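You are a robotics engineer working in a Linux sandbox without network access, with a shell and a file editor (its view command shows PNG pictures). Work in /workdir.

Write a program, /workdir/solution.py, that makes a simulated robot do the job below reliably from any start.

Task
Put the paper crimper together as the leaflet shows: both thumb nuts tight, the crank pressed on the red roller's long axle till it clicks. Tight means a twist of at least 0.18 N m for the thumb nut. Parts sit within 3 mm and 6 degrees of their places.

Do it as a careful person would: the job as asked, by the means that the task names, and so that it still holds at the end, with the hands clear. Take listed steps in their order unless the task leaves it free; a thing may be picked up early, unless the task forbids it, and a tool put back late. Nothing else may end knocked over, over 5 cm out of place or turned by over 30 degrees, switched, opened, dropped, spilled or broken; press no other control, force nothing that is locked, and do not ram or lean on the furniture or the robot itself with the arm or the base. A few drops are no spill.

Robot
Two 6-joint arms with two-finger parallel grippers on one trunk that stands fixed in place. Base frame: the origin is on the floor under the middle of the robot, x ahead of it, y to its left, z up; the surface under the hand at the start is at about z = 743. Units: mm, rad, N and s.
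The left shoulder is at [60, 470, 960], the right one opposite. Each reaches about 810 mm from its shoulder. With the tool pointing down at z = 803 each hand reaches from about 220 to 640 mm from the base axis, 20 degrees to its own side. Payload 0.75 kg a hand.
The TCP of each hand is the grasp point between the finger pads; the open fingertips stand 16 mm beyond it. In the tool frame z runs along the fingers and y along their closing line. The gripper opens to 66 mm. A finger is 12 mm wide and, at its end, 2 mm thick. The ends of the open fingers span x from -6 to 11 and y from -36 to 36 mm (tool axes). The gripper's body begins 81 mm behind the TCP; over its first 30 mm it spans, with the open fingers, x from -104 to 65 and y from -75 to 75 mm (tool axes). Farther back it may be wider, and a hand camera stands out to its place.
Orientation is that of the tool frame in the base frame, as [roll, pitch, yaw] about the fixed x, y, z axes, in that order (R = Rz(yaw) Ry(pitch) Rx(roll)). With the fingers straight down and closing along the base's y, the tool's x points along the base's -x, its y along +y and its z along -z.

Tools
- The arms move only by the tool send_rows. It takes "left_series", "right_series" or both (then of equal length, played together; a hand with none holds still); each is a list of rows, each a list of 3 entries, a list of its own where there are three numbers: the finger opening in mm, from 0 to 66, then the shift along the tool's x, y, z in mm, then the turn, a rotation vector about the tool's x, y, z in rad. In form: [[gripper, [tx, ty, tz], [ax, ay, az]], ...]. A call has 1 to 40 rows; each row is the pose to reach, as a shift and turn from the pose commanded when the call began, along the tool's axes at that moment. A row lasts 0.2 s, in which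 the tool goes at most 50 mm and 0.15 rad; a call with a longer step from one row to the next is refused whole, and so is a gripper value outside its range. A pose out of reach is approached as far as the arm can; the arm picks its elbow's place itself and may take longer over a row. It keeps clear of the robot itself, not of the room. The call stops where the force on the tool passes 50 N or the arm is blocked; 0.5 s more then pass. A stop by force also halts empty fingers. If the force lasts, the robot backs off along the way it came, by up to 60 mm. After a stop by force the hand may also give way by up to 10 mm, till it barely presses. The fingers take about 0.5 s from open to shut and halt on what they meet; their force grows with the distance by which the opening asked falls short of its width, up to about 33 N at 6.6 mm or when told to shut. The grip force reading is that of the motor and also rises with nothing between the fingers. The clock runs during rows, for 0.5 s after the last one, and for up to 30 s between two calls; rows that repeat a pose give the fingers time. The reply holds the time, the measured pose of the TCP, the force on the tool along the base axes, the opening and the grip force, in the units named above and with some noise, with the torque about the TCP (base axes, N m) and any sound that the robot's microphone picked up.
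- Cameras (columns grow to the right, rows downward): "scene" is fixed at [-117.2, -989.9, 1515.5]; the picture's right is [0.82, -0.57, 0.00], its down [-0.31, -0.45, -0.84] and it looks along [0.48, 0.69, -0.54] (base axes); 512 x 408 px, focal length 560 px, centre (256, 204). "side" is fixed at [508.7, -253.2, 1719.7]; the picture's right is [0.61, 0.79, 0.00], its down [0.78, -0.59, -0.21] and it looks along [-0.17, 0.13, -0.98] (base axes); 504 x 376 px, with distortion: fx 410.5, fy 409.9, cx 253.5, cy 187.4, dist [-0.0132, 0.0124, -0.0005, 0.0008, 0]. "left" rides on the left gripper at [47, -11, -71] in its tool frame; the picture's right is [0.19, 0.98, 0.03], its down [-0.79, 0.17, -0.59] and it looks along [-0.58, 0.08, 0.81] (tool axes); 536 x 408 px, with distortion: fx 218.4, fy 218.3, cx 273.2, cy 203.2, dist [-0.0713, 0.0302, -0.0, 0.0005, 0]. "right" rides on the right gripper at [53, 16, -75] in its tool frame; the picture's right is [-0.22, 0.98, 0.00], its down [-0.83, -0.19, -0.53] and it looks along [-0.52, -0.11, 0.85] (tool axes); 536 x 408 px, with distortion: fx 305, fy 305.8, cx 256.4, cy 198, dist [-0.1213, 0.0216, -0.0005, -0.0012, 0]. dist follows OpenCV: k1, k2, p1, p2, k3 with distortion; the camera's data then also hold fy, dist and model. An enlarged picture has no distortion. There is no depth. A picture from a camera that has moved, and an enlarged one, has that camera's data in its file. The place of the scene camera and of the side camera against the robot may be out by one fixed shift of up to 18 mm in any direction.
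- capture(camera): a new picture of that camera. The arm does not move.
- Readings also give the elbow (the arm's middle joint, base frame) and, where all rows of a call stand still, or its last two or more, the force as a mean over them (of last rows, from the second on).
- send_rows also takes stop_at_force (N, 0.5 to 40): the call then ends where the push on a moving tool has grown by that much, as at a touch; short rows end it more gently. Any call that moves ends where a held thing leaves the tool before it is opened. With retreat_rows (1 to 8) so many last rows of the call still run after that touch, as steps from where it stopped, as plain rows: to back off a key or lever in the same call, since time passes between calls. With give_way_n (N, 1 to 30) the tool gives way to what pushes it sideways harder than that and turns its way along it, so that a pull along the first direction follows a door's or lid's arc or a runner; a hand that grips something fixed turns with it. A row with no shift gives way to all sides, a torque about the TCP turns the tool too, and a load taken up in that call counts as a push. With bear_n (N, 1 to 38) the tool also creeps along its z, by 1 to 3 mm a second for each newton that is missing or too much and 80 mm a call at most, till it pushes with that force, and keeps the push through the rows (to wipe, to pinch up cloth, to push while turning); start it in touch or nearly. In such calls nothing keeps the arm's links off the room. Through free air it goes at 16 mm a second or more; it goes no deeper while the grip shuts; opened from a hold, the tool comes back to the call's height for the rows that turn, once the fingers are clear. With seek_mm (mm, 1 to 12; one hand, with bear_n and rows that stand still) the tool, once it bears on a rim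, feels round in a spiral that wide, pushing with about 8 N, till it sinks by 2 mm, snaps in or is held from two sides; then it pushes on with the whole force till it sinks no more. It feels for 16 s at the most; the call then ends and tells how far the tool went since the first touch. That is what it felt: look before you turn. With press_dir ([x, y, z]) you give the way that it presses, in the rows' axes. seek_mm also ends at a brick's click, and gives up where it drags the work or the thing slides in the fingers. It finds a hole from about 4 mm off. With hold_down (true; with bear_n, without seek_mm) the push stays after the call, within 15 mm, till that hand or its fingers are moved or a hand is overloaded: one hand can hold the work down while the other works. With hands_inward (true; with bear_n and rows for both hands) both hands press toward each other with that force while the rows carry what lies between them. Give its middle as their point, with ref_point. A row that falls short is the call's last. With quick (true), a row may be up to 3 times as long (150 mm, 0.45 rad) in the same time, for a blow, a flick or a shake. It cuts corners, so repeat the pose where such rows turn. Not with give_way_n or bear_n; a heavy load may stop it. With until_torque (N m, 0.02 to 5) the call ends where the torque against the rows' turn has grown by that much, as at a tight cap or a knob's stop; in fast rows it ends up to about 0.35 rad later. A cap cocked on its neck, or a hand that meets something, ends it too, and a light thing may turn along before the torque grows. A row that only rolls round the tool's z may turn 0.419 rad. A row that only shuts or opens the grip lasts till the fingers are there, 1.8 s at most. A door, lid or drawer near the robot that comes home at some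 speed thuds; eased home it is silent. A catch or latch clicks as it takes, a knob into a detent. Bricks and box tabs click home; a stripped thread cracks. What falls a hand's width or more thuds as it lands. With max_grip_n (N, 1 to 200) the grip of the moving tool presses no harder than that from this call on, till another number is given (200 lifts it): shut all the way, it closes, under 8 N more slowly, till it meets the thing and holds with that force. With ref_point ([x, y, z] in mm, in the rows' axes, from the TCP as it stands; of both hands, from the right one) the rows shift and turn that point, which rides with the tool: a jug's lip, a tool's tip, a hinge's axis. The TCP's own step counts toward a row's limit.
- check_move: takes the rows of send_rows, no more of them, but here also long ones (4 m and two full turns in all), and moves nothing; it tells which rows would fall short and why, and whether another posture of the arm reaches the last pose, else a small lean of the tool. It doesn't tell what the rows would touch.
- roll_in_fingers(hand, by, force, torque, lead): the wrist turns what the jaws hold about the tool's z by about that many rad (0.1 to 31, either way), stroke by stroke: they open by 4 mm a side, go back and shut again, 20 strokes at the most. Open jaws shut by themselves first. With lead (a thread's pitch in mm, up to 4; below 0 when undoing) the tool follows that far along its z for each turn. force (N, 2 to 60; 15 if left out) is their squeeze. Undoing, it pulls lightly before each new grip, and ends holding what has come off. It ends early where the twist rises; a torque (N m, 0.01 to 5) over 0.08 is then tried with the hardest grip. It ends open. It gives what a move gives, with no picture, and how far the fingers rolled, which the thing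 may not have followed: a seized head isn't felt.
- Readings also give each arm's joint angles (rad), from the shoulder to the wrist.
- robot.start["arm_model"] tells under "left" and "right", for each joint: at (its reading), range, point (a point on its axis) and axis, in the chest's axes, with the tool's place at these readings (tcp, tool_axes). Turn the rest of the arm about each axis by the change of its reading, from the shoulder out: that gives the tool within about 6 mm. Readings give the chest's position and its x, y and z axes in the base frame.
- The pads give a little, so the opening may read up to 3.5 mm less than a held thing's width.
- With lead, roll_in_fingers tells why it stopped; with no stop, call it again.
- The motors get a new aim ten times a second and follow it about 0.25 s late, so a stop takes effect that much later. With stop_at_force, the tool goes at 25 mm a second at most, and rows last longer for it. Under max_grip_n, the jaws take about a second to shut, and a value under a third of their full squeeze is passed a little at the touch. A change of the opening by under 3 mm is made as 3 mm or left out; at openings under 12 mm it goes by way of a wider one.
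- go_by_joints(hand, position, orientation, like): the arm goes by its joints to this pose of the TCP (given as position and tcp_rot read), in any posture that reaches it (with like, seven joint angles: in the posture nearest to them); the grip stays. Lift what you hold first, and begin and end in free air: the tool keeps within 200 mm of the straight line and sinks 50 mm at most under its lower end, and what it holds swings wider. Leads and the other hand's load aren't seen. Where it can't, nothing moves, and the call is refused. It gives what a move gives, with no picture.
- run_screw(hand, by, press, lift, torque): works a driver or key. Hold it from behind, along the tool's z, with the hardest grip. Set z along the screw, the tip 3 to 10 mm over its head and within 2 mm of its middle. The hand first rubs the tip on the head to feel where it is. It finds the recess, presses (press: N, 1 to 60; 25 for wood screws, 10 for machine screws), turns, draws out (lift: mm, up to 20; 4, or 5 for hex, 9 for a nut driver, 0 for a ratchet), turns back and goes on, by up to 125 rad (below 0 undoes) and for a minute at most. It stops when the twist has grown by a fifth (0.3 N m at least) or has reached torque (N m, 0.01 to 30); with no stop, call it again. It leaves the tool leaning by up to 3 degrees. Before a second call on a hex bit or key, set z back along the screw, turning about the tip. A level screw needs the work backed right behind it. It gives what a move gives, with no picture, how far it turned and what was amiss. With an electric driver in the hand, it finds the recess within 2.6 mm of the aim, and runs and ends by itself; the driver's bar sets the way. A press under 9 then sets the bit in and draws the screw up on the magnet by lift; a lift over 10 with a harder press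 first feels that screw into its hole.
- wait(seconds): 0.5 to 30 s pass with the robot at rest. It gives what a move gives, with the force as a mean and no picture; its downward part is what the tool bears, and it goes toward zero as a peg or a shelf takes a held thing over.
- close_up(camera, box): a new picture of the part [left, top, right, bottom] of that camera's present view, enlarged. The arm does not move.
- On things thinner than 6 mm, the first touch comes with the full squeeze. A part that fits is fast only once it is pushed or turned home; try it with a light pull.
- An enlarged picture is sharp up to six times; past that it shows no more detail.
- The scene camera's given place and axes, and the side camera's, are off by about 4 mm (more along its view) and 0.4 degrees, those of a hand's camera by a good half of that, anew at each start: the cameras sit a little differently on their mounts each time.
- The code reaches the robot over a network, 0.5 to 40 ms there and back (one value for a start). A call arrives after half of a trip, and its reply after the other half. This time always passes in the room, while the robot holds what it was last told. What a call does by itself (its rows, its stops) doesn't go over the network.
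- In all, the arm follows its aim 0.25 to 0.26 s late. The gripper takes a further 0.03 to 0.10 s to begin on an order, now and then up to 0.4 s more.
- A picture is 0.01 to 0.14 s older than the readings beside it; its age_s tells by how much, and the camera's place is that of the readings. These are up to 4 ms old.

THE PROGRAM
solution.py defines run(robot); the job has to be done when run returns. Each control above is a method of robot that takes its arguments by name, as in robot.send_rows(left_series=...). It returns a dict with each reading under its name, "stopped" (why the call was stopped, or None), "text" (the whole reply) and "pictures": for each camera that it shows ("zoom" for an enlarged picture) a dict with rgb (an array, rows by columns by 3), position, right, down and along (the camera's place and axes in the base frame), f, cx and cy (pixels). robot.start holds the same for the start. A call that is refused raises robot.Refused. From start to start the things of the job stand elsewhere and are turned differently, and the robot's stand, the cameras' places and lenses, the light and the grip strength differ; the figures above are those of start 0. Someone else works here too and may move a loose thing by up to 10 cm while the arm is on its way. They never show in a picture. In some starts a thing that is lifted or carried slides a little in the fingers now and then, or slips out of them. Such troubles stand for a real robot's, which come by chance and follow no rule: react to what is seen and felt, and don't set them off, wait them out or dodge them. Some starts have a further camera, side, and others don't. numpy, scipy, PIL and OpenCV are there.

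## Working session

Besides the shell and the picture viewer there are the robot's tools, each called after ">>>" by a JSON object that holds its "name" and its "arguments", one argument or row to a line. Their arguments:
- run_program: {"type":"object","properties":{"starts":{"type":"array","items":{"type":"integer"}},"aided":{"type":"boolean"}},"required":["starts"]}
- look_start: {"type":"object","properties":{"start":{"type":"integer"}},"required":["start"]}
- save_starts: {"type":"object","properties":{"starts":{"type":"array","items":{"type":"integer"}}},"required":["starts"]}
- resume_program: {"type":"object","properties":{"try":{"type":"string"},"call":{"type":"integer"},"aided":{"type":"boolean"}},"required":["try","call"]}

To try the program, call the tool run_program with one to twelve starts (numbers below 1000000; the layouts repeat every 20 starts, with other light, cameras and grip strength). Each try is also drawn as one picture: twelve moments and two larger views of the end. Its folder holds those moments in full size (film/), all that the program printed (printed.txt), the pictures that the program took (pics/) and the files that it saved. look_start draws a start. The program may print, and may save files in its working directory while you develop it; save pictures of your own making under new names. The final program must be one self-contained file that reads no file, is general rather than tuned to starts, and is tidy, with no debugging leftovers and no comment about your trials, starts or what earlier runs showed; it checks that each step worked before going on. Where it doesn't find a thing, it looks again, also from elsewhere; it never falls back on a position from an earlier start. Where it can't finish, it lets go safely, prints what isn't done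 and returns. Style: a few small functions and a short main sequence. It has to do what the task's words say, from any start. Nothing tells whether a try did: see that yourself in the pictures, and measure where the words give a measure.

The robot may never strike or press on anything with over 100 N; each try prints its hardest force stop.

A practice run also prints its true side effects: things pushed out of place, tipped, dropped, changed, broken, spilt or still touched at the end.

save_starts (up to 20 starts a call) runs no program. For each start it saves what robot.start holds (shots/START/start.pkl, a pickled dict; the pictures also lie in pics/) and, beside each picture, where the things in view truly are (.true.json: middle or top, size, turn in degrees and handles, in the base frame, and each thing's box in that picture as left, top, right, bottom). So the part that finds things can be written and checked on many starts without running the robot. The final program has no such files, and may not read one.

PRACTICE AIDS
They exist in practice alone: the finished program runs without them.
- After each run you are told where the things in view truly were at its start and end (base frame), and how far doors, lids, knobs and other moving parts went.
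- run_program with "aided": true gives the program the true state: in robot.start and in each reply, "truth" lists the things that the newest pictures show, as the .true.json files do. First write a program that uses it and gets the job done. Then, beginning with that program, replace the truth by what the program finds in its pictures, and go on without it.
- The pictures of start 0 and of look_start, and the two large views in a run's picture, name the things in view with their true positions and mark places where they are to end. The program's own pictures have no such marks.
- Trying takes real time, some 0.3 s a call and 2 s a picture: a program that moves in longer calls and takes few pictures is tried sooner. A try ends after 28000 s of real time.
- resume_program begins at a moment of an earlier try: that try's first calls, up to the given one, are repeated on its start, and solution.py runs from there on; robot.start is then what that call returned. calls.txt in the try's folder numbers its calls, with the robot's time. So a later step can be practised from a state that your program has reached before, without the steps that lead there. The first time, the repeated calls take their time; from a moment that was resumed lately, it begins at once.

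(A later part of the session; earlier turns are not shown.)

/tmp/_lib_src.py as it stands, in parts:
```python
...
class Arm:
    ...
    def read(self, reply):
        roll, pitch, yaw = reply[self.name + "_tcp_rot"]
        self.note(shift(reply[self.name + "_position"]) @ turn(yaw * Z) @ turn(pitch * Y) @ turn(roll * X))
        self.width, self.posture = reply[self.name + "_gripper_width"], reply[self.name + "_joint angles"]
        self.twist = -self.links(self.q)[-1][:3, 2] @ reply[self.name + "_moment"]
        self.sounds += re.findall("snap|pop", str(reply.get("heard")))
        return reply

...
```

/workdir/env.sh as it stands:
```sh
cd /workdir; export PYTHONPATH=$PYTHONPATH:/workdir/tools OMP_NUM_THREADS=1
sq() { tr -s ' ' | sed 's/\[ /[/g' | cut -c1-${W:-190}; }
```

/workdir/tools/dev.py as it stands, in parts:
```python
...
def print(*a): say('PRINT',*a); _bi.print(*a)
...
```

```bash
. /workdir/env.sh; cd /workdir; cat src/j_skills.py src/z_main.py
```

```text
# ------------------------------------------------------------------------------------------------------ skills


def watch(bench, arm, *parts):
    """Measures parts afresh from where the hand is."""
    for part in parts:
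        expect(bench.track(arm, part) is not False, f"the {part.name} isn't where it was")


def confirm(bench, part):
    """Tells whether a part is about where it is believed to be, and makes sure of which way up and round it lies."""
    loose, examined = part.bearer is bench.board, False
    for _ in range(4):
        arm = bench.arm_for(part.pose()[:3, 3])
        if look_at(bench, part, arm) and (examined or len(part.kind.faces) == 1 or not loose):
            if part not in (bench.frame, bench.red) or bench.orient(arm, part):
                return True
        elif loose:
            found = bench.examine(arm, part, bench.heart(part))
            examined = found.met > 0.5
            if examined:
                bench.adopt(arm, part, found)
    return False


def locate(bench, part):
    """Finds a part: where it was, else near there, else anywhere on the board or the frame."""
    missed_at = []
    while not (part.found and confirm(bench, part)):
        expect(len(missed_at) < 4, f"the {part.name} can't be made out")
        missed_at.append(bench.heart(part))
        part.found = False
        search(bench, [part], missed_at[:1] * 2, heights=(6, 123, 72, 18), spurned=missed_at[1:])


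def tool_for(arm, part, goal):
    return goal @ inv(part.pose()) @ arm.pose()


def seize(bench, part, move):
    """Grips a part; the fingers centre and square it."""
    arm = move.arm
    arm.opening = min(move.width + 2 * JAW_ROOM, OPEN)
    travel(bench, arm, part.pose() @ move.grasp @ shift(-1.3 * HOVER * Z))
    watch(bench, arm, part)
    arm.opening = move.width + (JAW_ROOM if part.bearer is bench.board else SEAT_ROOM)
    for back in (30, 14, 5, 0):
        tool = part.pose() @ move.grasp
        floor = min(bench.board.pose()[2, 3], carry(bench.sized(part.pose()), part.shape.corners)[:, 2].min())
        sunk = max(0, floor + 2 - carry(tool, arm.hand(arm.opening).corners)[:, 2].min())
        arm.glide(shift(sunk * Z) @ tool @ shift(-back * Z), 0.25)
        if back == 30:
            watch(bench, arm, part)
    arm.grip(0)
    expect(abs(arm.width + 1 - move.width) < (9 if move.rough else 4), f"the fingers missed the {part.name}")
    part.pass_to(arm, axial_doubt(move.grasp[:3, 1], 0.7, 3, 0.015, 0.08))
    if not move.rough:
        bench.belief.learn(lambda: gap(part.pose() @ move.grasp, arm.pose())[1::2] / (0.3, 0.015, 0.01))


def release(arm, by):
    """Opens the fingers by so much and draws them back."""
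    pose = arm.pose()
    arm.grip(min(arm.width + by + 1, OPEN))
    for back, pace in ((3, 0.1), (16, 0.2), (HOVER + 15, 0.4)):
        arm.glide(pose @ shift(-back * Z), pace, free=back > 10)
    arm.haven = None


def set_down(bench, arm, part, place):
    travel(bench, arm, tool_for(arm, part, shift(HOVER * Z) @ place))
    bench.track(arm, part)
    for height in (12, 3, -1):
        arm.glide(tool_for(arm, part, shift(height * Z) @ place), free=height > 5)
    bench.lay(part)
    release(arm, JAW_ROOM)


def slide_frame(bench, path):
    """Draws the frame along as much of the path as one grip allows; it is too heavy to lift."""
    frame, (tools, widths, _) = bench.frame, grasps(bench, bench.frame)
    poses, scene = np.array([frame.pose(), *path]), bench.bodies(frame, *bench.arms) + bench.board.walls()
    efforts = np.array([effort(arm, poses[:, None] @ tools, HOVER * Z) for arm in bench.arms])
    able = np.cumprod(efforts < 8, axis=1)
    costs = np.where(able[:, 1], np.where(able, efforts, 0).max(1) - able.sum(1), np.inf)
    side, k = cheapest(np.moveaxis(np.indices(costs.shape), 0, -1), costs,
                       lambda at: room(bench.arms[at[0]], poses[0] @ tools[at[1]], widths[0] + 4, scene) > 0, "grip on the frame")
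    arm, last = bench.arms[side], able[side, :, k].sum() - 1
    seize(bench, frame, SimpleNamespace(arm=arm, grasp=tools[k], width=widths[k], rough=False))
    arm.haven, unloaded = None, arm.lead
    for pose in [*poses[1:last + 1], poses[last]]:
        arm.glide(tool_for(arm, frame, pose), 0.4)
        if norm(gap(frame.pose(), pose)[:3]) > 45:
            break
    arm.lead = unloaded
    arm.press(0 * Z)
    bench.lay(frame)
    release(arm, JAW_ROOM)


def arrange(bench, parts):
    """Slides the frame to where the hands can fit these parts, if it doesn't stand so."""
    for _ in range(4):
        path = frame_path(bench, parts)
        if not path:
            break
        slide_frame(bench, path)
        locate(bench, bench.frame)


def stand_by(bench, arm, part, goal, tools):
    """Brings the free hand's camera to watch the held part go in; gives the arm that has the best view."""
    with suppress(Mishap):
        gaze(bench, bench.other(arm), carry(bench.sized(goal), part.shape.dots[::8]), 210, 1.0, part, busy=tools)
        return bench.other(arm)
    return arm


def insert(bench, arm, part, seat):
    """Lines the held part up with its seat and feeds it in. Where it catches, it is drawn back and lined up anew."""
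    frame, way, entry, grasp = bench.frame, np.array(part.kind.way), bench.scale() * part.kind.entry, part.offset
    last = entry - 3 if part is bench.crank else -2.0

    def tool_at(height):
        return tool_for(arm, part, frame.pose() @ shift(height * way) @ seat)

    def short():
        return max(way @ ((inv(frame.pose()) @ part.pose() - seat) @ (x, 0, 0, 1))[:3] for x in part.kind.ends)

    def look_again():
        part.loosen(axial_doubt(grasp[1, :3], 1, 0.1, 0.05, 0.005))
        frame.loosen(level_doubt(frame.pose(), 0.7, 0, 0.01, 0))
        bench.track(eye, frame)
        bench.track(eye, part)
        expect(norm(gap(arm.pose() @ grasp, part.pose())[3:]) < 0.35, f"the {part.name} has tipped in the fingers")

    def feed(height):
        while height > last:
            height = max(min(height, short()) - (4.5 if height > entry - 8 else 10), last)
            arm.glide(tool_at(height), 0.1, free=height > entry + 2)
            if part is not bench.crank and (entry - 16 < height < entry - 4 or height == last):
                look_again()
            if short() > height + 7:
                return False
        return True
    travel(bench, arm, tool_at(entry + HOVER))
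    watch(bench, arm, part, frame)
    eye = stand_by(bench, arm, part, frame.pose() @ shift(entry * way) @ seat, [tool_at(entry + h) for h in (0, -entry, HOVER)])
    watch(bench, eye, frame)
    for height in (entry + 26, entry + 14):
        arm.glide(tool_at(height), 0.15)
    bench.track(eye, part)
    if part is bench.crank:
        park(bench, bench.other(arm))
        hold_down(bench, bench.other(arm), tool_at(-10))
    watch(bench, arm, frame, part)
    for attempt in range(5):
        arm.glide(tool_at(entry + 9), 0.15, free=not attempt)
        if attempt:
            look_again()
        arm.settle(tool_at(entry + 5), 1.0, 3.0, frame.pose()[:3, :3] @ way)
        if feed(short()) or part is bench.crank:
            return
    raise Mishap(f"the {part.name} doesn't go in")


def hold_down(bench, arm, other_tool):
    """Presses the closed fingertips on the bridge, clear of where the other hand is to go."""
    top = (bench.sized(bench.frame.pose()) @ HOLD_DOWN)[:3]
    tools = np.array([tool @ shift(-FINGERTIP[0] * Z) for x, y in itertools.product(np.linspace(-0.9, 0.9, 7), repeat=2)
                      for tool in turned(shift(top) @ swing(Z, np.array([x, y, 1])) @ turn(np.pi * Y), Z, 8)])
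    apart = norm((tools @ shift(-130 * Z) - other_tool @ shift(-130 * Z))[:, :3, 3], axis=1)
    scene = bench.other(arm).bodies(other_tool, OPEN) + bench.board.walls()
    tool = cheapest(tools, effort(arm, tools, HOVER * Z) + (np.maximum(230 - apart, 0) / 30) ** 2,
                    lambda tool: room(arm, tool, 0, scene) >= FAR, "way to hold the frame")
    against = inv(bench.frame.pose()) @ tool
    arm.opening = 0
    travel(bench, arm, shift(HOVER * Z) @ tool, alone=False)
    bench.track(arm, bench.frame)
    for height in (10, -2):
        arm.glide(shift(height * Z) @ bench.frame.pose() @ against, free=height > 0)
    arm.press(-28 * Z)
    bench.frame.loosen(level_doubt(bench.frame.pose(), 2, 0, 0.02, 0))


def press_on(bench, arm):
    """Pushes the crank along the axle, ever harder, till it clicks."""
    for force in (12, 18, 25, 32):
        bench.sounds.clear()
        direction = -bench.frame.pose()[:3, 0] @ arm.pose()[:3, :3]
        arm.send([arm.aim] * 2, bear_n=force, seek_mm=4, press_dir=direction.tolist())
        if bench.sounds:
            break
    bench.frame.loosen(level_doubt(bench.frame.pose(), 4, 0, 0.04, 0))
    expect(bench.sounds[-1:] == ["snap"], "the crank hasn't clicked")


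def sits(bench, part, sunk=(0,)):
    """Tells by looking whether a part that was let go in the frame is in its seat; a nut may have sunk from there."""
    frame, let_go = bench.frame, inv(bench.frame.pose()) @ part.pose()
    arm = bench.arm_for(part.pose()[:3, 3])
    seats = np.vstack([shift(-bench.scale() * depth * Z) @ free_seats(bench, part) for depth in sunk])
    seat = min(seats, key=lambda seat: norm(gap(seat, let_go) / TOLERANCE))
    for look in range(4):
        part.assume(frame, frame.pose() @ (seat if look < 2 or part is bench.crank else let_go), doubt(2, 0.04))
        seen = look_at(bench, part, arm)
        bench.track(arm, frame)
        if part is bench.crank:  # It swings down under its own weight.
            seat = seats[np.argmax(bench.rate(arm, part, frame.pose() @ seats))]
            part.assume(frame, frame.pose() @ seat, axial_doubt(X, 2, 2, 0.15, 0.04))
            seen = bench.track(arm, part)
            seat = seat @ turn(gap(frame.pose() @ seat, part.pose())[3] * X)
        if seen and norm(gap(frame.pose() @ seat, part.pose()) / TOLERANCE) < 1:
            part.assume(frame, frame.pose() @ seat, doubt(0.4, 0.005))
            return part is not bench.crank or bench.sounds[-1:] == ["snap"]
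    return False


def carry_out(bench, part, move):
    """Takes a part up and puts it in its seat, or at a place where it can be gripped anew."""
    arm, kind = move.arm, part.kind
    lift = HOVER * Z if part.bearer is bench.board else bench.frame.pose()[:3, :3] @ kind.way * (kind.entry + 20)
    seize(bench, part, move)
    arm.glide(shift(lift) @ arm.pose(), 0.4)
    if move.seat is None:
        return set_down(bench, arm, part, move.place)
    insert(bench, arm, part, move.seat)
    if kind is CRANK:
        press_on(bench, arm)
    part.pass_to(bench.frame, doubt(2, 0.04))
    release(arm, SEAT_ROOM)
    if kind is CRANK:
        withdraw(bench, bench.other(arm))
    park(bench, *bench.arms)


def install(bench, parts):
    """Brings the first of these parts to its seat."""
    part = parts[0]
    for _ in range(6):
        if part.found and part.bearer is bench.frame and sits(bench, part, np.linspace(0, THREAD * (part.kind is NUT), 3)):
            return
        arrange(bench, parts)
        locate(bench, part)
        try:
            move = plan(bench, part)
        except Mishap:
            part.berth += 30
            raise
        carry_out(bench, part, move)
    raise Mishap(f"the {part.name} isn't in its seat")


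def wring(arm):
    """Turns on in small steps, bearing down so that the frame stays; tells whether the nut is tight."""
    arm.press(-12 * Z)
    last = most = 0
    for step in range(20):
        if arm.aim[5] > 2.85 or most > 0.31 or step > 8 and most < 0.1:
            break
        arm.roll(0.06)
        last, most = arm.twist, max(most, (last + arm.twist) / 2)
    arm.press(0 * Z)
    return most > 0.25


def tighten(bench, nut):
    """Runs a nut down its stud, stroke by stroke, till two grips in a row find it tight."""
    def tool_at(height):
        tool = shift(nut.pose()[:3, 3] + (13 + height) * Z) @ turn(np.pi * Y)
        return tool @ turn((-stroke - arm.angles(tool)[5]) * Z)
    arm, stroke, tight = bench.arm_for(nut.pose()[:3, 3]), 2.4, 0
    stroke = stroke if np.isfinite(arm.strain(tool_at(HOVER))) else 2.0
    arm.opening = 26 + JAW_ROOM
    travel(bench, arm, tool_at(HOVER))
    watch(bench, arm, bench.frame, nut)
    for height in (20, 8, 3):
        arm.glide(tool_at(height))
    for _ in range(16):
        arm.settle(tool_at(0), 1.3, 1.8)
        arm.grip(0)
        expect(abs(arm.width - 25 * bench.scale()) < 4, f"the fingers missed the {nut.name}")
        tight = tight + 1 if (tight or arm.roll(2 * stroke, 0.15, until_torque=0.1)) and wring(arm) else 0
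        arm.grip(26 + JAW_ROOM)
        bench.frame.loosen(level_doubt(bench.frame.pose(), 1, 0, 0.05 if tight else 0.01, 0))
        nut.loosen(level_doubt(nut.pose(), 0, 1, 0, 0))
        if tight == 2:
            break
        arm.roll(-stroke - arm.aim[5])
        watch(bench, arm, nut)
    release(arm, 0)
    park(bench, arm)
    expect(tight and sits(bench, nut, [THREAD]), f"the {nut.name} isn't tight on the bridge")


def withdraw(bench, arm):
    """Takes a hand out of its work; it keeps only a loose part that it still holds."""
    arm.anchor(arm.q)
    for part in bench.held_by(arm):
        arm.grip(0)
        if part is bench.frame or arm.width < 4:
            bench.lay(part)
            part.found = part is bench.frame
    if not bench.held_by(arm):
        arm.grip(min(arm.width + SEAT_ROOM, OPEN) if arm.width > 4 else 0)
    if arm.haven is not None:
        arm.glide(arm.haven, 0.4, free=False)


def put_aside(bench, arm, part):
    """Sets a held part down where that is easiest. One that has tipped in the fingers tips back on the board."""
    places, scene = free_places(bench, part), bench.bodies(part, *bench.arms) + bench.board.walls()
    tips = np.linspace(-1.2, 1.2, 13)
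    grips = np.array([tool_for(arm, part, np.eye(4)) @ shift(10 * Z) @ turn(tip * Y) @ shift(-10 * Z) for tip in tips])
    tools = places[:, None] @ grips
    costs = effort(arm, tools, HOVER * Z) + np.minimum(footing(bench, part, places, grips, [arm.width] * len(tips)), 20)
    tool = cheapest(tools, costs + 10 * abs(tips), lambda tool: room(arm, tool, OPEN, scene) > 3, "place to set it down")
    set_down(bench, arm, part, tool @ inv(arm.pose()) @ part.pose())


def recover(bench):
    """Frees both hands after a mishap, and sets down what they hold."""
    for arm in sorted(bench.arms, key=lambda arm: not bench.held_by(arm)):
        withdraw(bench, arm)
    park(bench, *bench.arms)
    locate(bench, bench.frame)
    for arm in bench.arms:
        for part in bench.held_by(arm):
            put_aside(bench, arm, part)


def persist(bench, step, *arguments, tries=6):
    """Does a step, beginning it anew after a mishap."""
    for left in range(tries)[::-1]:
        try:
            if left < tries - 1:
                recover(bench)
            return step(bench, *arguments)
        except (Mishap, bench.robot.Refused) as trouble:
            print(f"Trouble: {trouble}")
            expect(left, trouble)
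def fit_next(bench, parts):
    """Fits the first of these parts. A nut is tightened, and then the other one is gone over once more."""
    install(bench, parts)
    for nut in bench.nuts[::-1]:
        if parts[0].kind is NUT and nut.bearer is bench.frame:
            tighten(bench, nut)


def run(robot):
    bench = Bench(robot)
    to_do = [bench.red, bench.yellow, *bench.blocks, bench.bridge, *bench.nuts, bench.crank]
    try:
        persist(bench, survey, tries=2)
        while to_do:
            persist(bench, fit_next, to_do)
            to_do.pop(0)
    except Mishap:
        print("Not fitted: " + ", ".join(part.name for part in to_do))
        with suppress(Mishap, robot.Refused):
            recover(bench)
    with suppress(Mishap, robot.Refused):
        park(bench, *bench.arms)
```

```bash
. /workdir/env.sh; cd /workdir; cat src/c_vision.py src/d_filter.py; cat tools/dev.py; cat tools/build.py; cat tools/off.py; cat tools/ev tools/lg
```

```text
# ------------------------------------------------------------------------------------------------------ vision

# Weights on log red, green and blue that make a paint stand out from the board and the table.
TINTS = {TEAL: (-1, 1, 0), RED: (1, -1, 0), YELLOW: (0, 1, -1), BRASS: (0.2, 0.8, -1), ORANGE: (1, -0.3, -0.7),
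         BLACK: (0, 0, -1)}
HUES = {TEAL: 3.1, RED: -0.1, YELLOW: -1.45, BRASS: -1.1, ORANGE: -0.8}


class View:
    """A picture without distortion. Poses of shapes are given in its camera's axes."""

    def __init__(self, picture):
        self.rgb = picture["rgb"].astype(np.float32) + 15
        self.size = np.array(self.rgb.shape[1::-1])
        self.f, self.centre = picture["f"], np.array([picture["cx"], picture["cy"]]) - 0.5
        self.logs = np.log(cv2.GaussianBlur(self.rgb, (0, 0), 0.8))

    @cached_property
    def colour_bins(self):
        r, g, b = np.moveaxis(self.logs, 2, 0)
        bins = ((r - g) * 16 + 24, (b - g) * 16 + 24, (self.logs.max(2) - 2.7) * 7)
        return np.ravel_multi_index([x.astype(int) for x in bins], (48, 48, 21), mode="clip").astype(np.float32)

    def pixels(self, points):
        return self.centre + self.f * points[..., :2] / np.maximum(points[..., 2:], 1e-3)

    def rays(self, pixels):
        return np.concatenate([(pixels - self.centre) / self.f, np.ones(pixels.shape[:-1] + (1,))], -1)

    def holds(self, pixels):
        return ((pixels > 3) & (pixels < self.size - 4)).all(-1)

    def tint(self, paint):
        return self.logs @ np.float32(TINTS[paint])


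def sample(image, pixels, how=cv2.INTER_LINEAR):
    return cv2.remap(image, pixels.astype(np.float32), None, how, borderMode=cv2.BORDER_REPLICATE)


def contour(view, shape, T, hidden, most=360):
    """The shape's edge points in the picture, with their normals and the pixels that a mm makes across them."""
    points, along, out, paints = shape.outline(inv(T)[:3, 3])
    keep = np.flatnonzero(view.holds(view.pixels(carry(T, points))) & ~hidden(carry(T, points)))
    shown = len(keep) / max(len(points), 1)
    keep = keep[np.linspace(0, len(keep) - 1, min(most, len(keep))).astype(int)]
    points, along, out = points[keep], along[keep], out[keep]
    at = view.pixels(carry(T, points))
    tangent = unit(view.pixels(carry(T, points + 0.1 * along)) - at)
    normal = tangent[:, ::-1] * (1, -1)
    gain = 10 * ((view.pixels(carry(T, points + 0.1 * out)) - at) * normal).sum(1)
    return SimpleNamespace(at=at, tangent=tangent, normal=normal * np.sign(gain)[:, None], gain=np.abs(gain), shown=shown,
                           paints=paints[keep], jacobian=np.c_[out, np.cross(points, out)] * np.abs(gain)[:, None])


def across(edge, offsets):
    return edge.at[:, None] + offsets[:, None] * edge.normal[:, None]


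def has_paint(view, edge, paint):
    """Tells whether the picture shows about that paint just inside the contour."""
    logs = sample(view.logs, across(edge, np.array([-5.0])))[edge.paints == paint, 0]
    colour = np.median(logs[:, ::2] - logs[:, 1:2], axis=0) if len(logs) else np.zeros(2)
    return norm(colour) < 0.2 if paint == BLACK else np.cos(heading(colour) - HUES[paint]) > 0.8


def paint_odds(view, shape, T, edge, lines, width):
    """How likely each pixel of the lines shows its edge's paint, by the colours on both sides of the contour."""
    probes = across(edge, np.array([-3 * width - 2, -width - 2, -1.5, 2, width + 3, 3 * width + 4]))
    back = inv(T)
    seen = shape.paint_seen(back[:3, 3], carry(back, view.rays(probes).reshape(-1, 3))).reshape(-1, 6)
    known, asked = (sample(view.colour_bins, p, cv2.INTER_NEAREST).astype(int) for p in (probes, lines))
    odds = np.zeros(asked.shape)
    for paint in np.unique(edge.paints):
        own = edge.paints == paint
        counts = [np.bincount(known[own][side], minlength=48 * 48 * 21) / max(side.sum(), 1)
                  for side in (seen[own] == paint, seen[own] != paint)]
        blur = (0, 1.5, 1.5, 4) if paint < BLACK else (0, 1, 1, 1)
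        inner, outer = ndimage.gaussian_filter(np.reshape(counts, (2, 48, 48, 21)), blur, truncate=3).reshape(2, -1)
        odds[own] = (inner[asked[own]] + 3e-6) / (inner[asked[own]] + outer[asked[own]] + 1e-5)
    return odds, seen[:, 3] != edge.paints


def edge_candidates(view, shape, T, edge, width):
    """Adds to the contour the colour steps that lie across it: their offsets and how well they suit."""
    step = width / 2
    offsets = np.arange(-13, 14) * step
    lines = across(edge, offsets)
    image = cv2.GaussianBlur(view.rgb, (0, 0), max(0.7, 0.35 * width))
    before, on, after = (sample(image, lines + k * width * edge.tangent[:, None]) for k in (-1, 0, 1))
    colours = (before + on + after) / 3
    slope = norm(np.gradient(colours, axis=1), axis=2)
    left, right = np.roll(slope, 1, 1), np.roll(slope, -1, 1)
    peak = (slope >= left) & (slope > right) & (np.abs(offsets) <= 8 * step)
    edge.offsets = offsets + peak * step * 0.5 * (left - right) / np.minimum(left - 2 * slope + right, -1e-6)
    contrast = np.maximum(slope - 0.3 * norm(after - before, axis=2), 0) / colours.mean(2)
    odds, edge.outer = paint_odds(view, shape, T, edge, lines, width)
    odds = ndimage.uniform_filter1d(odds, 3, axis=1)
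    inside, outside = np.roll(odds, 3, 1), np.roll(odds, -3, 1)
    suits = inside * np.where(edge.outer[:, None], 1.03 - outside, 0.25 * outside)
    edge.scores = peak * suits ** 2 * contrast / (contrast + 0.03)


def fit(view, shape, start, expected, spread, hidden, width):
    """Draws the shape from start onto the picture's edges, given the pose expected and its covariance.

    Blur may swell the whole outline a little. Gives the pose, the information that the edges add, the share of the
    outline that shows and how much of that is met.
    """
    T, prior, last = start, inv(spread), False
    while True:
        edge = contour(view, shape, T, hidden)
        if len(edge.at) < 15:
            return SimpleNamespace(pose=T, information=0 * prior, shown=0.0, met=0.0)
        finest = max(1.0, shape.grain * np.median(edge.gain))
        width = max(width, finest)
        edge_candidates(view, shape, T, edge, width)
        J, step, swell, off = edge.jacobian, np.zeros(6), 0, gap(expected, T)
        for reach in (2, 1.5, 1, 1, 1, 1):
            pull = edge.scores * np.exp(-0.5 * ((edge.offsets - (J @ step + swell)[:, None]) / (reach * width)) ** 2)
            support = pull.sum(1) / (pull.sum(1) + 0.1)
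            misses = (pull * edge.offsets).sum(1) / (pull.sum(1) + 1e-9)
            weights = support * min(1, 60 / (support.sum() + 1)) / (width * finest)
            shares = weights / (weights.sum() + finest ** -2)
            weighted = (J - shares @ J).T * weights
            information = weighted @ J
            step = np.linalg.solve(information + prior, weighted @ misses - prior @ off)
            swell = shares @ (misses - J @ step)
        T = nudged(T, step)
        if last:
            met = (support * edge.outer).sum() / max(edge.outer.sum(), 10)
            return SimpleNamespace(pose=T, information=information, shown=edge.shown, met=met, edge=edge)
        last, width = width == finest, 0.6 * width


def spots(view, paint, radius, allowed, count):
    """The rows and columns about which a patch of that radius stands out most in the paint's tint."""
    tint = view.tint(paint)
    tint = np.maximum(tint, np.median(tint[allowed]) + 0.15)
    response = cv2.GaussianBlur(tint, (0, 0), 0.5 * radius) - cv2.GaussianBlur(tint, (0, 0), 1.5 * radius)
    dy, dx = np.gradient(response)
    (yy, xy), xx = np.gradient(dy), np.gradient(dx, axis=1)
    roundness = np.clip(4 * (xx * yy - xy ** 2) / ((xx + yy) ** 2 + 1e-12), 0, 1)
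    ranks = response * (roundness ** 0.5 if paint >= BRASS else 1)
    peaks = (response == ndimage.maximum_filter(response, int(1.5 * radius) + 1)) & (ranks > 0.06) & allowed
    return [tuple(cell) for cell in np.argwhere(peaks)[np.argsort(-ranks[peaks])[:count]]]


def slide(view, shape, paint, poses, hidden, reach):
    """Shifts each pose across the picture to where the paint's outline suits best; gives them best first."""
    grid = np.array(list(itertools.product(np.linspace(-reach, reach, 21), repeat=2)))
    margin = max(2.0, reach / 10)
    tint, found = cv2.GaussianBlur(view.tint(paint), (0, 0), margin / 2), []
    for T in poses:
        edge, back = contour(view, shape, T, hidden, 150), inv(T)
        inner, outer = edge.at - margin * edge.normal, edge.at + margin * edge.normal
        a, b = (shape.paint_seen(back[:3, 3], carry(back, view.rays(p))) == paint for p in (inner, outer))
        sign = a.astype(float) - b
        if sign.any():
            steps = sample(tint, inner + grid[:, None]) - sample(tint, outer + grid[:, None])
            scores = np.tanh(steps / 0.25) @ sign / (np.abs(sign).sum() + 5)
            middle = edge.at.mean(0)
            found.append((scores.max(), swing(view.rays(middle), view.rays(middle + grid[scores.argmax()])) @ T))
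    return [T for _, T in sorted(found, key=lambda item: -item[0])]
# -------------------------------------------------------------------------------------------------- estimation


class Belief:
    """A Kalman filter over all that is uncertain. Each owner keeps its slice of the vector x."""

    def __init__(self):
        self.x, self.P = np.zeros(0), np.zeros((0, 0))

    def add(self, sigmas):
        at = slice(len(self.x), len(self.x) + len(sigmas))
        self.x, self.P = np.pad(self.x, (0, len(sigmas))), np.pad(self.P, (0, len(sigmas)))
        self.P[at, at] = np.diag(np.square(sigmas))
        return at

    def slope(self, function):
        x, value, columns = self.x, function(), []
        for self.x in x + 2e-4 * np.eye(len(x)):
            columns.append((function() - value) / 2e-4)
        self.x = x
        return np.array(columns).T

    def spread(self, pose):
        """The covariance of pose(), along its own axes."""
        now = pose()
        J = self.slope(lambda: gap(now, pose()))
        return J @ self.P @ J.T

    def learn(self, misfit):
        """Takes in that each entry of misfit() should be zero, give or take one."""
        before = self.x
        for _ in range(2):
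            J = self.slope(misfit)
            gain = self.P @ J.T @ inv(J @ self.P @ J.T + np.eye(len(J)))
            self.x = before + gain @ (J @ (self.x - before) - misfit())
        rest = np.eye(len(self.x)) - gain @ J
        self.P = rest @ self.P @ rest.T + gain @ gain.T

    def replace(self, at, function):
        F = np.eye(len(self.x))
        F[at] = self.slope(function)
        self.x[at], self.P = function(), F @ self.P @ F.T

    def fade(self, at, keep, spread):
        """Keeps only that share of what is known about a slice and fills up with the covariance given."""
        self.x[at] *= keep
        self.P[at] *= keep
        self.P[:, at] *= keep
        self.P[at, at] += (1 - keep ** 2) * spread


def doubt(mm, rad):
    return np.diag(np.square(np.r_[np.ones(3) * mm, np.ones(3) * rad]))


def axial_doubt(axis, across, along, spin, tilt):
    """A pose's covariance that sets one of its directions apart."""
    own = np.outer(axis, axis)
    return np.kron(np.diag([across, tilt]) ** 2, np.eye(3) - own) + np.kron(np.diag([along, spin]) ** 2, own)


def level_doubt(pose, across, height, yaw, tilt):
    return axial_doubt(pose[2, :3], across, height, yaw, tilt)


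# ---- development logging
import pickle as _pk, time as _tm, traceback as _tb, builtins as _bi
np.set_printoptions(precision=1, suppress=True, linewidth=200, legacy='1.25')
_LOG=[]; _FITS=[]; _TXT=open('log.txt','w'); _G={}; DEG=np.array([1,1,1,57.3,57.3,57.3])
def say(*a):
    _bi.print(f'[{len(_LOG)}]',*a,file=_TXT,flush=True)
def print(*a): say('PRINT',*a); _bi.print(*a)
class _Logged:
    def __init__(s,robot): s.r=robot; s.start=robot.start; s.Refused=robot.Refused
    def __getattr__(s,n):
        def f(**k):
            try: r=getattr(s.r,n)(**k)
            except s.Refused as x: say('TEXT refused',n,str(x)[:200]); raise
            e={a:b for a,b in r.items() if a!='pictures'}
            e['pictures']={c:{a:b for a,b in p.items() if a!='rgb'} for c,p in r.get('pictures',{}).items()}
            _LOG.append(dict(call=n,args=k,reply=e,cpu=_tm.process_time()))
            for p in r.get('pictures',{}).values(): p['call']=len(_LOG)
            if r.get('truth'): _G['truth']=r['truth']
            _G['last']=r
            extra=[l for l in r['text'].split('\n') if not l.startswith(('time_s','left_','right_','chest','left joints','right joints','truth','stops so far'))]
            if n not in('close_up','capture') and extra: say('TEXT','|'.join(extra).replace('; the commanded pose is now the measured one','*')[:300])
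            return r
        return f
def _around(owner,name):
    def deco(g):
        f=owner[name] if isinstance(owner,dict) else getattr(owner,name)
        h=lambda *a,**k: g(f,*a,**k)
        owner.__setitem__(name,h) if isinstance(owner,dict) else setattr(owner,name,h)
    return deco if (name in owner if isinstance(owner,dict) else hasattr(owner,name)) else (lambda g:None)
@_around(View,'__init__')
def _(f,s,p): f(s,p); s.call=p.get('call')
@_around(globals(),'fit')
def _(f0,view,shape,start,expected,spread,hidden,width):
    f=f0(view,shape,start,expected,spread,hidden,width)
    b=_G.get('bench'); name=next((p.name for p in b.parts if p.shape is shape),'other') if b else '?'
    f.rec=dict(call=view.call,name=name,start=start,expected=expected,spread=spread,pose=f.pose,met=f.met,shown=f.shown,width=width,bodies=getattr(hidden,'bodies',[]),used=False,cam=getattr(hidden,'cam',None))
    _FITS.append(f.rec); _G['fit']=f
    return f
@_around(Bench,'cover')
def _(f,s,arm,*but):
    h=f(s,arm,*but); h.cam=cam=s.sized(arm.camera())
    h.bodies=[(p.name,inv(s.sized(p.pose()))@cam) for p in s.parts if p.found and p not in but]+[(round(a.width),inv(a.pose())@cam) for a in s.arms if a not in but]
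    return h
@_around(Bench,'__init__')
def _(f,s,robot): _G['bench']=s; f(s,robot); s.left,s.right=s.arms
@_around(Bench,'take_in')
def _(f,s,relative,found,expected,spread,trust=1):
    found.rec['used']=True; off=gap(relative(),found.pose); tight=s.belief.spread(relative); I=trust*found.information
    chi=off@np.linalg.solve(np.eye(6)+I@tight,I@off); found.rec['chi']=chi
    f(s,relative,found,expected,spread,trust)
    say(f" saw {found.rec['name'].replace('first ','')} met {found.met:.2f} shown {found.shown:.2f} chi {chi:.0f} off",off*DEG)
@_around(Bench,'track')
def _(f,s,arm,part,*a,**k):
    n=len(_FITS); ok=f(s,arm,part,*a,**k)
    if not ok: say(f" MISSED {ok} {part.name} by {arm.name}",[f"{r['met']:.2f}/{r['shown']:.2f}" for r in _FITS[n:]])
    return ok
@_around(Bench,'examine')
def _(f,s,arm,part,point,*a):
    r=f(s,arm,part,point,*a); _G.setdefault('exams',[]).append(dict(name=part.name,point=point,rec=getattr(r,'rec',None)))
    say(' examine',part.name,point.round(),f"{r.met:.2f} {getattr(r,'shown',0):.2f}"); return r
@_around(Arm,'send')
def _(f,s,aims,**k):
    a0,q0=s.aim.copy(),s.q.copy()
    try: return f(s,aims,**k)
    finally:
        b=_G['bench']; _LOG[-1]['move']=dict(arm=s.name,a0=a0,q0=q0,aims=np.array(aims),q=s.q.copy(),tool=s.pose(),lead=s.lead,parts={p.name:(p.pose(),getattr(p.bearer,'name','board')) for p in b.parts if p.found})
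def truth(word,near=None):
    c=[t for t in _G.get('truth',[]) if word in t['name']]
    return min(c,key=lambda t:0 if near is None else norm(np.array(t['centre'])-near)) if c else None
def snap(tag,**k):
    b=_G['bench']; own=[b.board]+b.arms+b.parts
    S=dict(call=len(_LOG)+_G.get('call0',0),start=_G['start0'],x=b.belief.x.copy(),P=b.belief.P.copy(),k=k,sounds=list(b.sounds),
        arms=[{n:getattr(a,n) for n in('q','aim','lead','haven','opening','width','gazes')} for a in b.arms],
        parts=[(own.index(p.bearer),p.offset,p.found) for p in b.parts],
        board={n:(v.astype(np.float32) if v.size>99 and v.dtype==float else v) for n,v in vars(b.board).items() if isinstance(v,np.ndarray)})
    import zlib; open(f'snap_{tag}.pkl','wb').write(zlib.compress(_pk.dumps(S))); say('SNAP',tag,S['call'])
def restore(robot,data=None):
    import base64,zlib
    S=_pk.loads(zlib.decompress(data or base64.b64decode(_SNAP))); robot.start=_G['start0']=S['start']; _G['call0']=S['call']
    b=Bench(robot); own=[b.board]+b.arms+b.parts; b.belief.x,b.belief.P=S['x'],S['P']; b.sounds+=S['sounds']
    for a,v in zip(b.arms,S['arms']): vars(a).update(v)
    for p,(k,o,f) in zip(b.parts,S['parts']): p.bearer,p.offset,p.found=own[k],o,f
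    vars(b.board).update(S['board']); return b,S['k']
def _wrap(main):
    def run(robot):
        _G['truth']=robot.start.get('truth',[]); _G['start0']={**robot.start,'pictures':{c:{**p,'rgb':np.zeros(p['rgb'].shape[:2]+(1,),np.uint8)} for c,p in robot.start.get('pictures',{}).items()}}
        try: main(_Logged(robot))
        except Exception: say(_tb.format_exc()); _bi.print('EXC',_tb.format_exc()[-90:])
        finally:
            say('cpu',_tm.process_time())
            st={a:b for a,b in robot.start.items() if a!='pictures'}; st['pictures']={c:{a:b for a,b in p.items() if a!='rgb'} for c,p in robot.start['pictures'].items()}
            _pk.dump(dict(start=st,log=_LOG,fits=_FITS,extra=_G.get('extra'),exams=_G.get('exams')),open('log.pkl','wb'))
    return run
def _miss(arm,T):
    A=arm.pose(); return np.r_[A[:3,3]-T[:3,3],turn_vector(A@inv(T))]*DEG
@_around(globals(),'persist')
def _(f,b,step,*a,**k):
    tag='at'+''.join('_'+(p[0] if isinstance(p,list) else p).name.replace(' ','') for p in a)
    if a and (step.__name__!='arrange' or len(a[0]) in(1,8)): snap(tag)
    return f(b,step,*a,**{**k,**({'tries':_G['tries']} if 'tries' in _G else {})})
@_around(globals(),'plan')
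def _(f,b,p):
    m=f(b,p); say('PLAN',p.name,m.arm.name,p.pose()[:3,3],'up',p.pose()[2,:3],'w',round(m.width,1),'rough'*int(m.rough),'lean',-57*(p.pose()@m.grasp)[:2,2],-57*((m.place if m.seat is None else m.seat)@m.grasp)[:2,2],'seat' if m.seat is not None else 'place',m.place[:2,3].round()); return m
@_around(globals(),'slide_frame')
def _(f,b,path):
    d=lambda T:(T[:2,3].round(),round(np.degrees(heading(T[:3,0]))))
    say('SLIDE',*d(b.frame.pose()),'to',*d(path[-1]),len(path)); f(b,path); say('SLID',*d(b.frame.pose()))
@_around(Arm,'glide')
def _(f,s,T,*a,**k):
    f(s,T,*a,**k); say('  glide',_miss(s,T),np.round(_G['last'][s.name+'_force']))
@_around(Arm,'grip')
def _(f,s,o): f(s,o); o or say('  grip',s.width)
@_around(Arm,'roll')
def _(f,s,a,*r,**k):
    o=f(s,a,*r,**k); a<0 or say('  roll',round(s.q[5],2),round(s.twist,2)); return o
@_around(globals(),'sits')
def _(f,b,p,*r):
    A=Part.assume; L=[]
    def spy(s,*a): L.append(inv(b.frame.pose())@p.pose()); A(s,*a)
    Part.assume=spy
    try: ok=f(b,p,*r)
    finally: Part.assume=A
    say('SITS',p.name,ok,'let go at',gap(p.offset,L[0])*DEG,'seen',gap(p.offset,L[-1] if ok else inv(b.frame.pose())@p.pose())*DEG); return ok
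@_around(Bench,'rate')
def _(f,s,arm,p,*a):
    r=f(s,arm,p,*a); say(' rate',p.name,(100*np.array(r)).astype(int)); return r
@_around(Arm,'press')
def _(f,s,F):
    A=s.pose(); f(s,F)
    if norm(F)>15: say('  press',_miss(s,A),np.round(_G['last'][s.name+'_force']))
@_around(Arm,'anchor')
def _(f,s,q):
    A=s.pose(); f(s,q)
    if q is not s.home: say('  anchor',_miss(s,A),'REFUSED'*bool(norm(s.aim-q-s.lead)>1e-9),np.round(_G['last'].get(s.name+'_force',0)))
import sys,glob
src='\n\n'.join(open(f).read() for f in sorted(glob.glob('/workdir/src/[a-z]_*.py')))
if len(sys.argv)>1:
    src+=open('/workdir/tools/dev.py').read()
    for f in sys.argv[1:]:
        if f.endswith('.pkl'):
            import base64,zlib; src+='\n_SNAP=%r\n'%base64.b64encode(open(f,'rb').read())
        elif f!='dev': src+='\n'+open(f).read()
    src+='\nrun=_wrap(run)\n'
compile(src,'solution.py','exec')
open('/workdir/solution.py','w').write(src)
print(len(src.split('\n')),'lines')
from lib import *
import zlib
def bench_from(path):
    S=pickle.loads(zlib.decompress(open(path,'rb').read())); robot=SimpleNamespace(start=S['start'])
    b=Bench(robot); own=[b.board]+b.arms+b.parts; b.belief.x,b.belief.P=S['x'],S['P']
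    for a,v in zip(b.arms,S['arms']): vars(a).update(v)
    for p,(k,o,f,*r) in zip(b.parts,S['parts']): p.bearer,p.offset,p.found=own[k],o,f
    vars(b.board).update(S['board']); b.left,b.right=b.arms; return b
def board_picture(b,extra=()):
    im=np.zeros(GRID.shape[:2]+(3,),np.uint8); im[b.board.inside>0]=(60,60,60); im[b.board.bare]=(160,90,120)
    for col,bodies in (((0,255,0),b.bodies(*b.arms)),((0,200,255),extra)):
        for shape,pose in bodies: cv2.polylines(im,[cv2.convexHull(np.int32(cells(carry(pose,shape.corners)).round()))],True,col)
    return np.ascontiguousarray(im[30:250,60:540][::-1,::-1])
#!/bin/bash
# main events of a run
W=${W:-175} /workdir/tools/lg "$@" | grep -E "PLAN|SLID|SITS.*False|PRINT|MISSED False|Error|TEXT" | grep -v "torque grew" | sed 's/up \[-\?0. -\?0. 1.\] //; s/-0\. /0 /g; s/\. / /g; s/\.\]/]/g; s/ w [0-9.]* / /; s/the \(left\|right\) tool went since the first touch//; s/stopped in row//'
#!/bin/bash
# lg RUN START [from] [to]
cat /workdir/runs/$(printf %03d $((10#$1)))_*start$2/log.txt | tr -s ' ' | sed 's/\[ /[/g; s/ \]/]/g; s/\(\.[0-9][0-9]\)[0-9]\+/\1/g' | awk -F'[][]' -v a=${3:-0} -v b=${4:-99999} '/^\[[0-9]+\]/{n=$2} n>=a&&n<=b' | cut -c1-${W:-170}
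```

```bash
. /workdir/env.sh; cd /workdir; ls runs | tail -12; ls runs/022_start141; tools/ev 022 141 | tail -60
```

```text
021_start125
021_start126
021_start130
021_start131
022_start132
022_start133
022_start134
022_start135
022_start136
022_start137
022_start141
022_start151
calls.txt
film
film.png
log.pkl
log.txt
pics
printed.txt
snap_at_bridge.pkl
snap_at_firstblock.pkl
snap_at_redroller.pkl
snap_at_secondblock.pkl
snap_at_yellowroller.pkl
solution.py
[63] SLIDE [377 33] -165 to [388 -25] 120 5
[84] SLID [394 -21] 120
[94] PLAN red roller left [347.8 243.8 755.7] lean [-1.5 9.8] [9.9 22.8] seat [397 -18]
[150] PLAN yellow roller left [429.3 275.1 755.4] lean [-1.5 9.8] [9.9 -0] seat [397 -18]
[202] PLAN first block left [581.5 9.8 751.6] lean [-21.6 18.7] [0 -28.5] seat [362 32]
[250] PLAN second block left [359.5 143.7 750.9] lean [9.9 -1.1] [8.6 4.9] place [350 125]
[273] PLAN second block right [349.8 123.9 750.6] lean [-24.5 -14.5] [0 28.5] seat [434 -67]
[322] PLAN bridge right [603.2 -130.9 750.1] lean [-12.1 -9.6] [0 15.2] seat [398 -17]
[344] TEXT  2 (right hand): the held thing left the tool*
[345] PRINT Trouble: the right arm stopped:  2 (right hand): the held thing left the tool; the commanded pose is now the measured one
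[359] SLIDE [398 -18] 126 to [400 -150] 120 11
[384] SLID [404 -152] 119
[394] PLAN bridge left [498.7 30 743.8] lean [-16.1 33] [36.6 -0] seat [405 -152]
[471] PRINT Trouble: the bridge doesn't go in
[495] SLIDE [405 -152] 118 to [388 -75] 120 6
[517] SLID [385 -70] 120
[524] PLAN bridge left [512.8 11.8 743.7] lean [0.1 28.5] [28.5 -0] seat [385 -71]
[589] PRINT Trouble: the bridge doesn't go in
[615] PLAN bridge left [500.5 88.1 743.4] lean [-9.7 16.9] [19.5 -0] seat [384 -71]
[684] PRINT Trouble: the bridge doesn't go in
[684] PRINT Not fitted: bridge, first nut, second nut, crank
```

```bash
. /workdir/env.sh; cd /workdir; tools/lg 022 141 322 346; echo; tools/lg 022 151 425 475 | head -70
```

```text
[322] saw bridge met 0.85 shown 1.00 chi 1 off [1.7 1.8 4.8 -0.5 -1.1 0.7]
[322] PLAN bridge right [603.2 -130.9 750.1] up [0. -0. 1.] w 37.3 lean [-12.1 -9.6] [-0. 15.2] seat [398. -17.]
[324] saw bridge met 0.84 shown 0.89 chi 1 off [0.2 0.5 0.4 -0.4 0.2 -0.2]
[325] glide [1.1 -1.1 -0.8 -0. 0.1 -0.2] [-12. -6. 2.]
[326] saw bridge met 0.83 shown 0.87 chi 1 off [0.1 -0.1 0.2 -0.3 0.1 -0.1]
[327] glide [-0.9 0.6 -0.5 -0. 0.1 -0.1] [-11. -7. 2.]
[328] glide [-0.3 -1.2 0.2 -0.2 -0.1 0.2] [-11. -7. 2.]
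[329] glide [-0. -0.3 -0.5 -0. 0.2 -0.1] [-13. -9. 2.]
[330] grip 36.4
[331] glide [-0.6 -0.8 -7.4 -0.2 0.3 0.] [2. 0. -7.]
[333] saw bridge met 0.80 shown 0.76 chi 6 off [0.4 -0.8 -0.6 1.6 -0.7 0.2]
[334] saw frame met 0.83 shown 0.15 chi 4 off [-0.4 1. -0.1 -0.2 0.1 -0.2]
[336] saw frame met 0.82 shown 0.75 chi 1 off [0.2 -0.4 -0.3 -0.1 -0.1 0.1]
[337] glide [1.3 1. 0.1 0.4 -0.1 0.1] [0. -0. 1.]
[338] glide [1.2 0.7 1. -0.1 -0.1 -0.1] [1. 2. 2.]
[339] saw bridge met 0.77 shown 0.84 chi 6 off [-1.2 0.1 -0.7 2.3 0.2 0.]
[340] saw frame met 0.82 shown 0.09 chi 1 off [0.4 -0.4 0.2 -0.1 -0.1 -0.2]
[341] saw bridge met 0.77 shown 0.76 chi 2 off [0.2 -0.1 -0.1 1. 0.1 0.]
[342] glide [0.8 -0.6 -2.3 -0.3 0.2 -0.2] [7. 10. -2.]
[343] glide [0.3 -0.7 0.1 -0.2 0.1 -0.1] [6. 11. -1.]
[344] TEXT stopped in row 2 (right hand): the held thing left the tool*
[345] anchor [0.1 -0.2 0. -0. -0. -0.] [1. 2. -0.]
[345] PRINT Trouble: the right arm stopped: stopped in row 2 (right hand): the held thing left the tool; the commanded pose is now the measured one
[346] anchor [-0.1 0. 0. 0. 0. 0.] [1. 1. -2.]

[426] saw bridge met 0.87 shown 1.00 chi 4 off [1.3 -0.2 0.6 -2.9 2.1 -1.9]
[426] PLAN bridge right [585.9 -212.8 747.5] up [-0. -0.1 1.] w 38.7 lean [-7. -3.6] [-9.9 -0.] seat [356. -81.]
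[428] saw bridge met 0.88 shown 0.77 chi 2 off [-1.2 0.6 0.7 -0.4 0.5 -0.4]
[429] glide [-1.3 -1.3 -1.2 -0.1 0.3 0.3] [-9. -6. 2.]
[430] saw bridge met 0.88 shown 0.79 chi 1 off [-0.1 -0.1 0.3 -0.5 -0.1 -0.]
[431] glide [0.4 0.1 0.8 0. 0.2 0.1] [-8. -5. 2.]
[432] glide [-0.3 -0.6 -1.2 -0.1 0.1 -0.1] [-9. -4. 2.]
[433] glide [0.6 -0.1 2.3 0.1 -0.1 -0.4] [-12. -7. 6.]
[434] grip 37.9
[435] glide [-1.6 -0.3 -7.4 -0.3 0.4 0.3] [-0. 1. -6.]
[436] TEXT heard: thud|stopped in row 11 (right hand): the held thing left the tool*
[437] anchor [0.3 -0.7 0.5 -0.2 -0.1 0.] [-2. -3. -4.]
[437] PRINT Trouble: the right arm stopped: stopped in row 11 (right hand): the held thing left the tool; the commanded pose is now the measured one
[438] anchor [0. 0. 0. 0. 0. 0.] [1. 2. -2.]
[439] grip 0.0
[440] grip 0.0
[441] anchor [0. -0.5 0. 0. -0. -0.] [-1. 0. -2.]
[446] saw frame met 0.83 shown 0.74 chi 7 off [0.2 1.1 -0.3 0.2 -0.3 -0.1]
[447] rate frame [80 22]
[447] SLIDE [355. -82.] 106 to [462. -162.] 120 9
[449] saw frame met 0.80 shown 0.31 chi 11 off [0.1 1.3 0.4 -0. -0.1 -0.]
[450] glide [0.4 0.6 0.9 0.1 -0. 0.2] [2. 2. 2.]
[451] saw frame met 0.84 shown 0.29 chi 2 off [0. -0. -0.1 -0.1 -0.1 0.1]
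[452] glide [0.1 -0. 0.7 0.3 -0.1 0.] [1. 2. 3.]
[453] glide [0.3 0.3 -1. -0. 0. 0.] [-4. -8. 0.]
[454] glide [-0.1 -0.4 -1.7 -0.3 0.2 -0.] [-1. -3. 2.]
[455] grip 35.5
[456] glide [-8. 5.5 0.4 0.1 0.2 0.8] [4. 12. -1.]
[457] glide [-6.4 5.6 0.4 -0. 0.2 -1.5] [4. 15. -4.]
[458] glide [-10.7 2.9 0.4 0. 0.2 0.4] [-10. -7. 3.]
[459] glide [-6.1 4.1 0.4 0.1 0.2 0.7] [-7. -4. 4.]
[460] glide [-1.5 1.7 0.4 0.4 0.1 -0.4] [3. 12. -0.]
[461] glide [-0.1 1.1 0.3 0.1 -0.1 1.9] [4. 12. -4.]
[462] glide [0.3 -0.1 0.3 0.1 -0.1 1.] [5. 10. -5.]
[463] glide [-3.8 3.3 0.3 -0.1 0.1 1.3] [-3. 2. -2.]
[464] glide [0.4 -2.4 0.5 -0.2 0.2 -0.5] [-11. -5. 2.]
[465] glide [1.2 -2.3 0.4 -0.1 0.1 -0.6] [-7. -2. 2.]
[468] glide [-0.9 0. 0.9 0.1 0. 0.] [6. 5. -3.]
[469] glide [-1.5 -0.7 -1.3 -0.1 0.2 0.1] [0. 0. -5.]
[470] glide [0.4 -1. 0.4 -0.2 -0.2 -0.2] [1. 1. -5.]
[470] SLID [463. -165.] 119
[472] saw frame met 0.78 shown 0.83 chi 3 off [-0.1 0.3 1.1 -0.1 0.2 -0.3]
[473] rate frame [86 10]
```

View /workdir/start0/pics/000_scene.png

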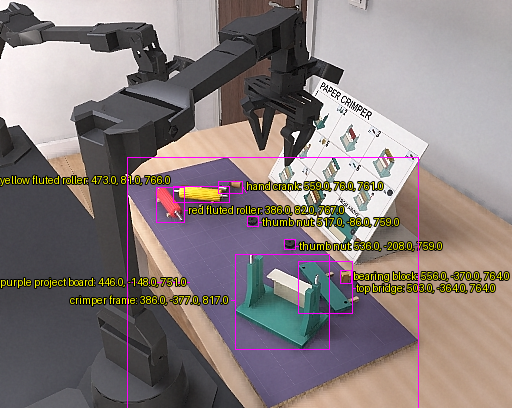

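```bash
. /workdir/env.sh; cd /workdir; cat > exp/t30.py <<'E'
import glob,re
for d in sorted(glob.glob('/workdir/runs/0[12]*')):
    try: L=open(d+'/log.txt').read().split('\n')
    except: continue
    cur=None; n=0; out=[]; bridge=[]
    for i,l in enumerate(L):
        if 'PLAN' in l: cur=' '.join(l.split()[2:4]); n+=1; at=i
        if 'SLIDE' in l: cur='frame'; at=i
        if ' roll ' in l: cur='roll'
        if 'left the tool' in l and 'TEXT' in l and cur not in('roll',):
            out.append(f"{cur}#{n}@{l.split()[0]}(+{i-at}){'thud' if 'thud' in l else ''}")
    if out: print(d[14:],n,out)
E
python exp/t30.py; cat tools/show.py | head -30
```

```text
019_start109 10 ['crank left#8@[542](+23)']
021_start125 13 ['crank left#10@[687](+8)']
021_start130 9 ['yellow roller#2@[176](+8)']
021_start131 11 ['frame#0@[135](+23)']
022_start133 10 ['frame#4@[367](+15)']
022_start137 10 ['bridge right#6@[360](+8)']
022_start141 9 ['bridge right#6@[344](+19)']
022_start151 7 ['bridge right#5@[436](+9)thud', 'bridge right#7@[738](+79)thud']
import sys; sys.path+=['/workdir/tools']
from lib import *
SH={'frame':FRAME,'red':RED_ROLLER,'yellow':YELLOW_ROLLER,'block':BLOCK,'bridge':BRIDGE,'nut':NUT,'crank':CRANK}
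def shape_of(n): return next((v.shape for k,v in SH.items() if k in n),None)
if __name__=='__main__':
    ims=[];lab=[];cols=3;sc=1;raw=False
    raw='raw' in sys.argv
    for a in sys.argv[1:]:
        if a=='raw': continue
        if a[0]=='c': cols=int(a[1:]); sc=min(1,3/cols); continue
        r,s,cs=a.split(':'); D=load(f'/workdir/runs/{int(r):03d}_start{s}')
        for c in map(int,cs.split(',')):
            F=[f for f in D['fits'] if f['call']==c and shape_of(f['name'])]; it=[]
            if F and not raw:
                f=max(F,key=lambda f:f['met']+f['used']); it=[(shape_of(f['name']),f['pose']),(shape_of(f['name']),f['expected'])][:1 if f['used'] else 2]
            ims.append(draw(View(picture(D,c)),it)); lab.append(f"{s}:{c} "+(f"{f['met']:.2f}" if it else ''))
    sheet(ims,min(cols,len(ims)),'/workdir/view/a.png',sc,lab)
```

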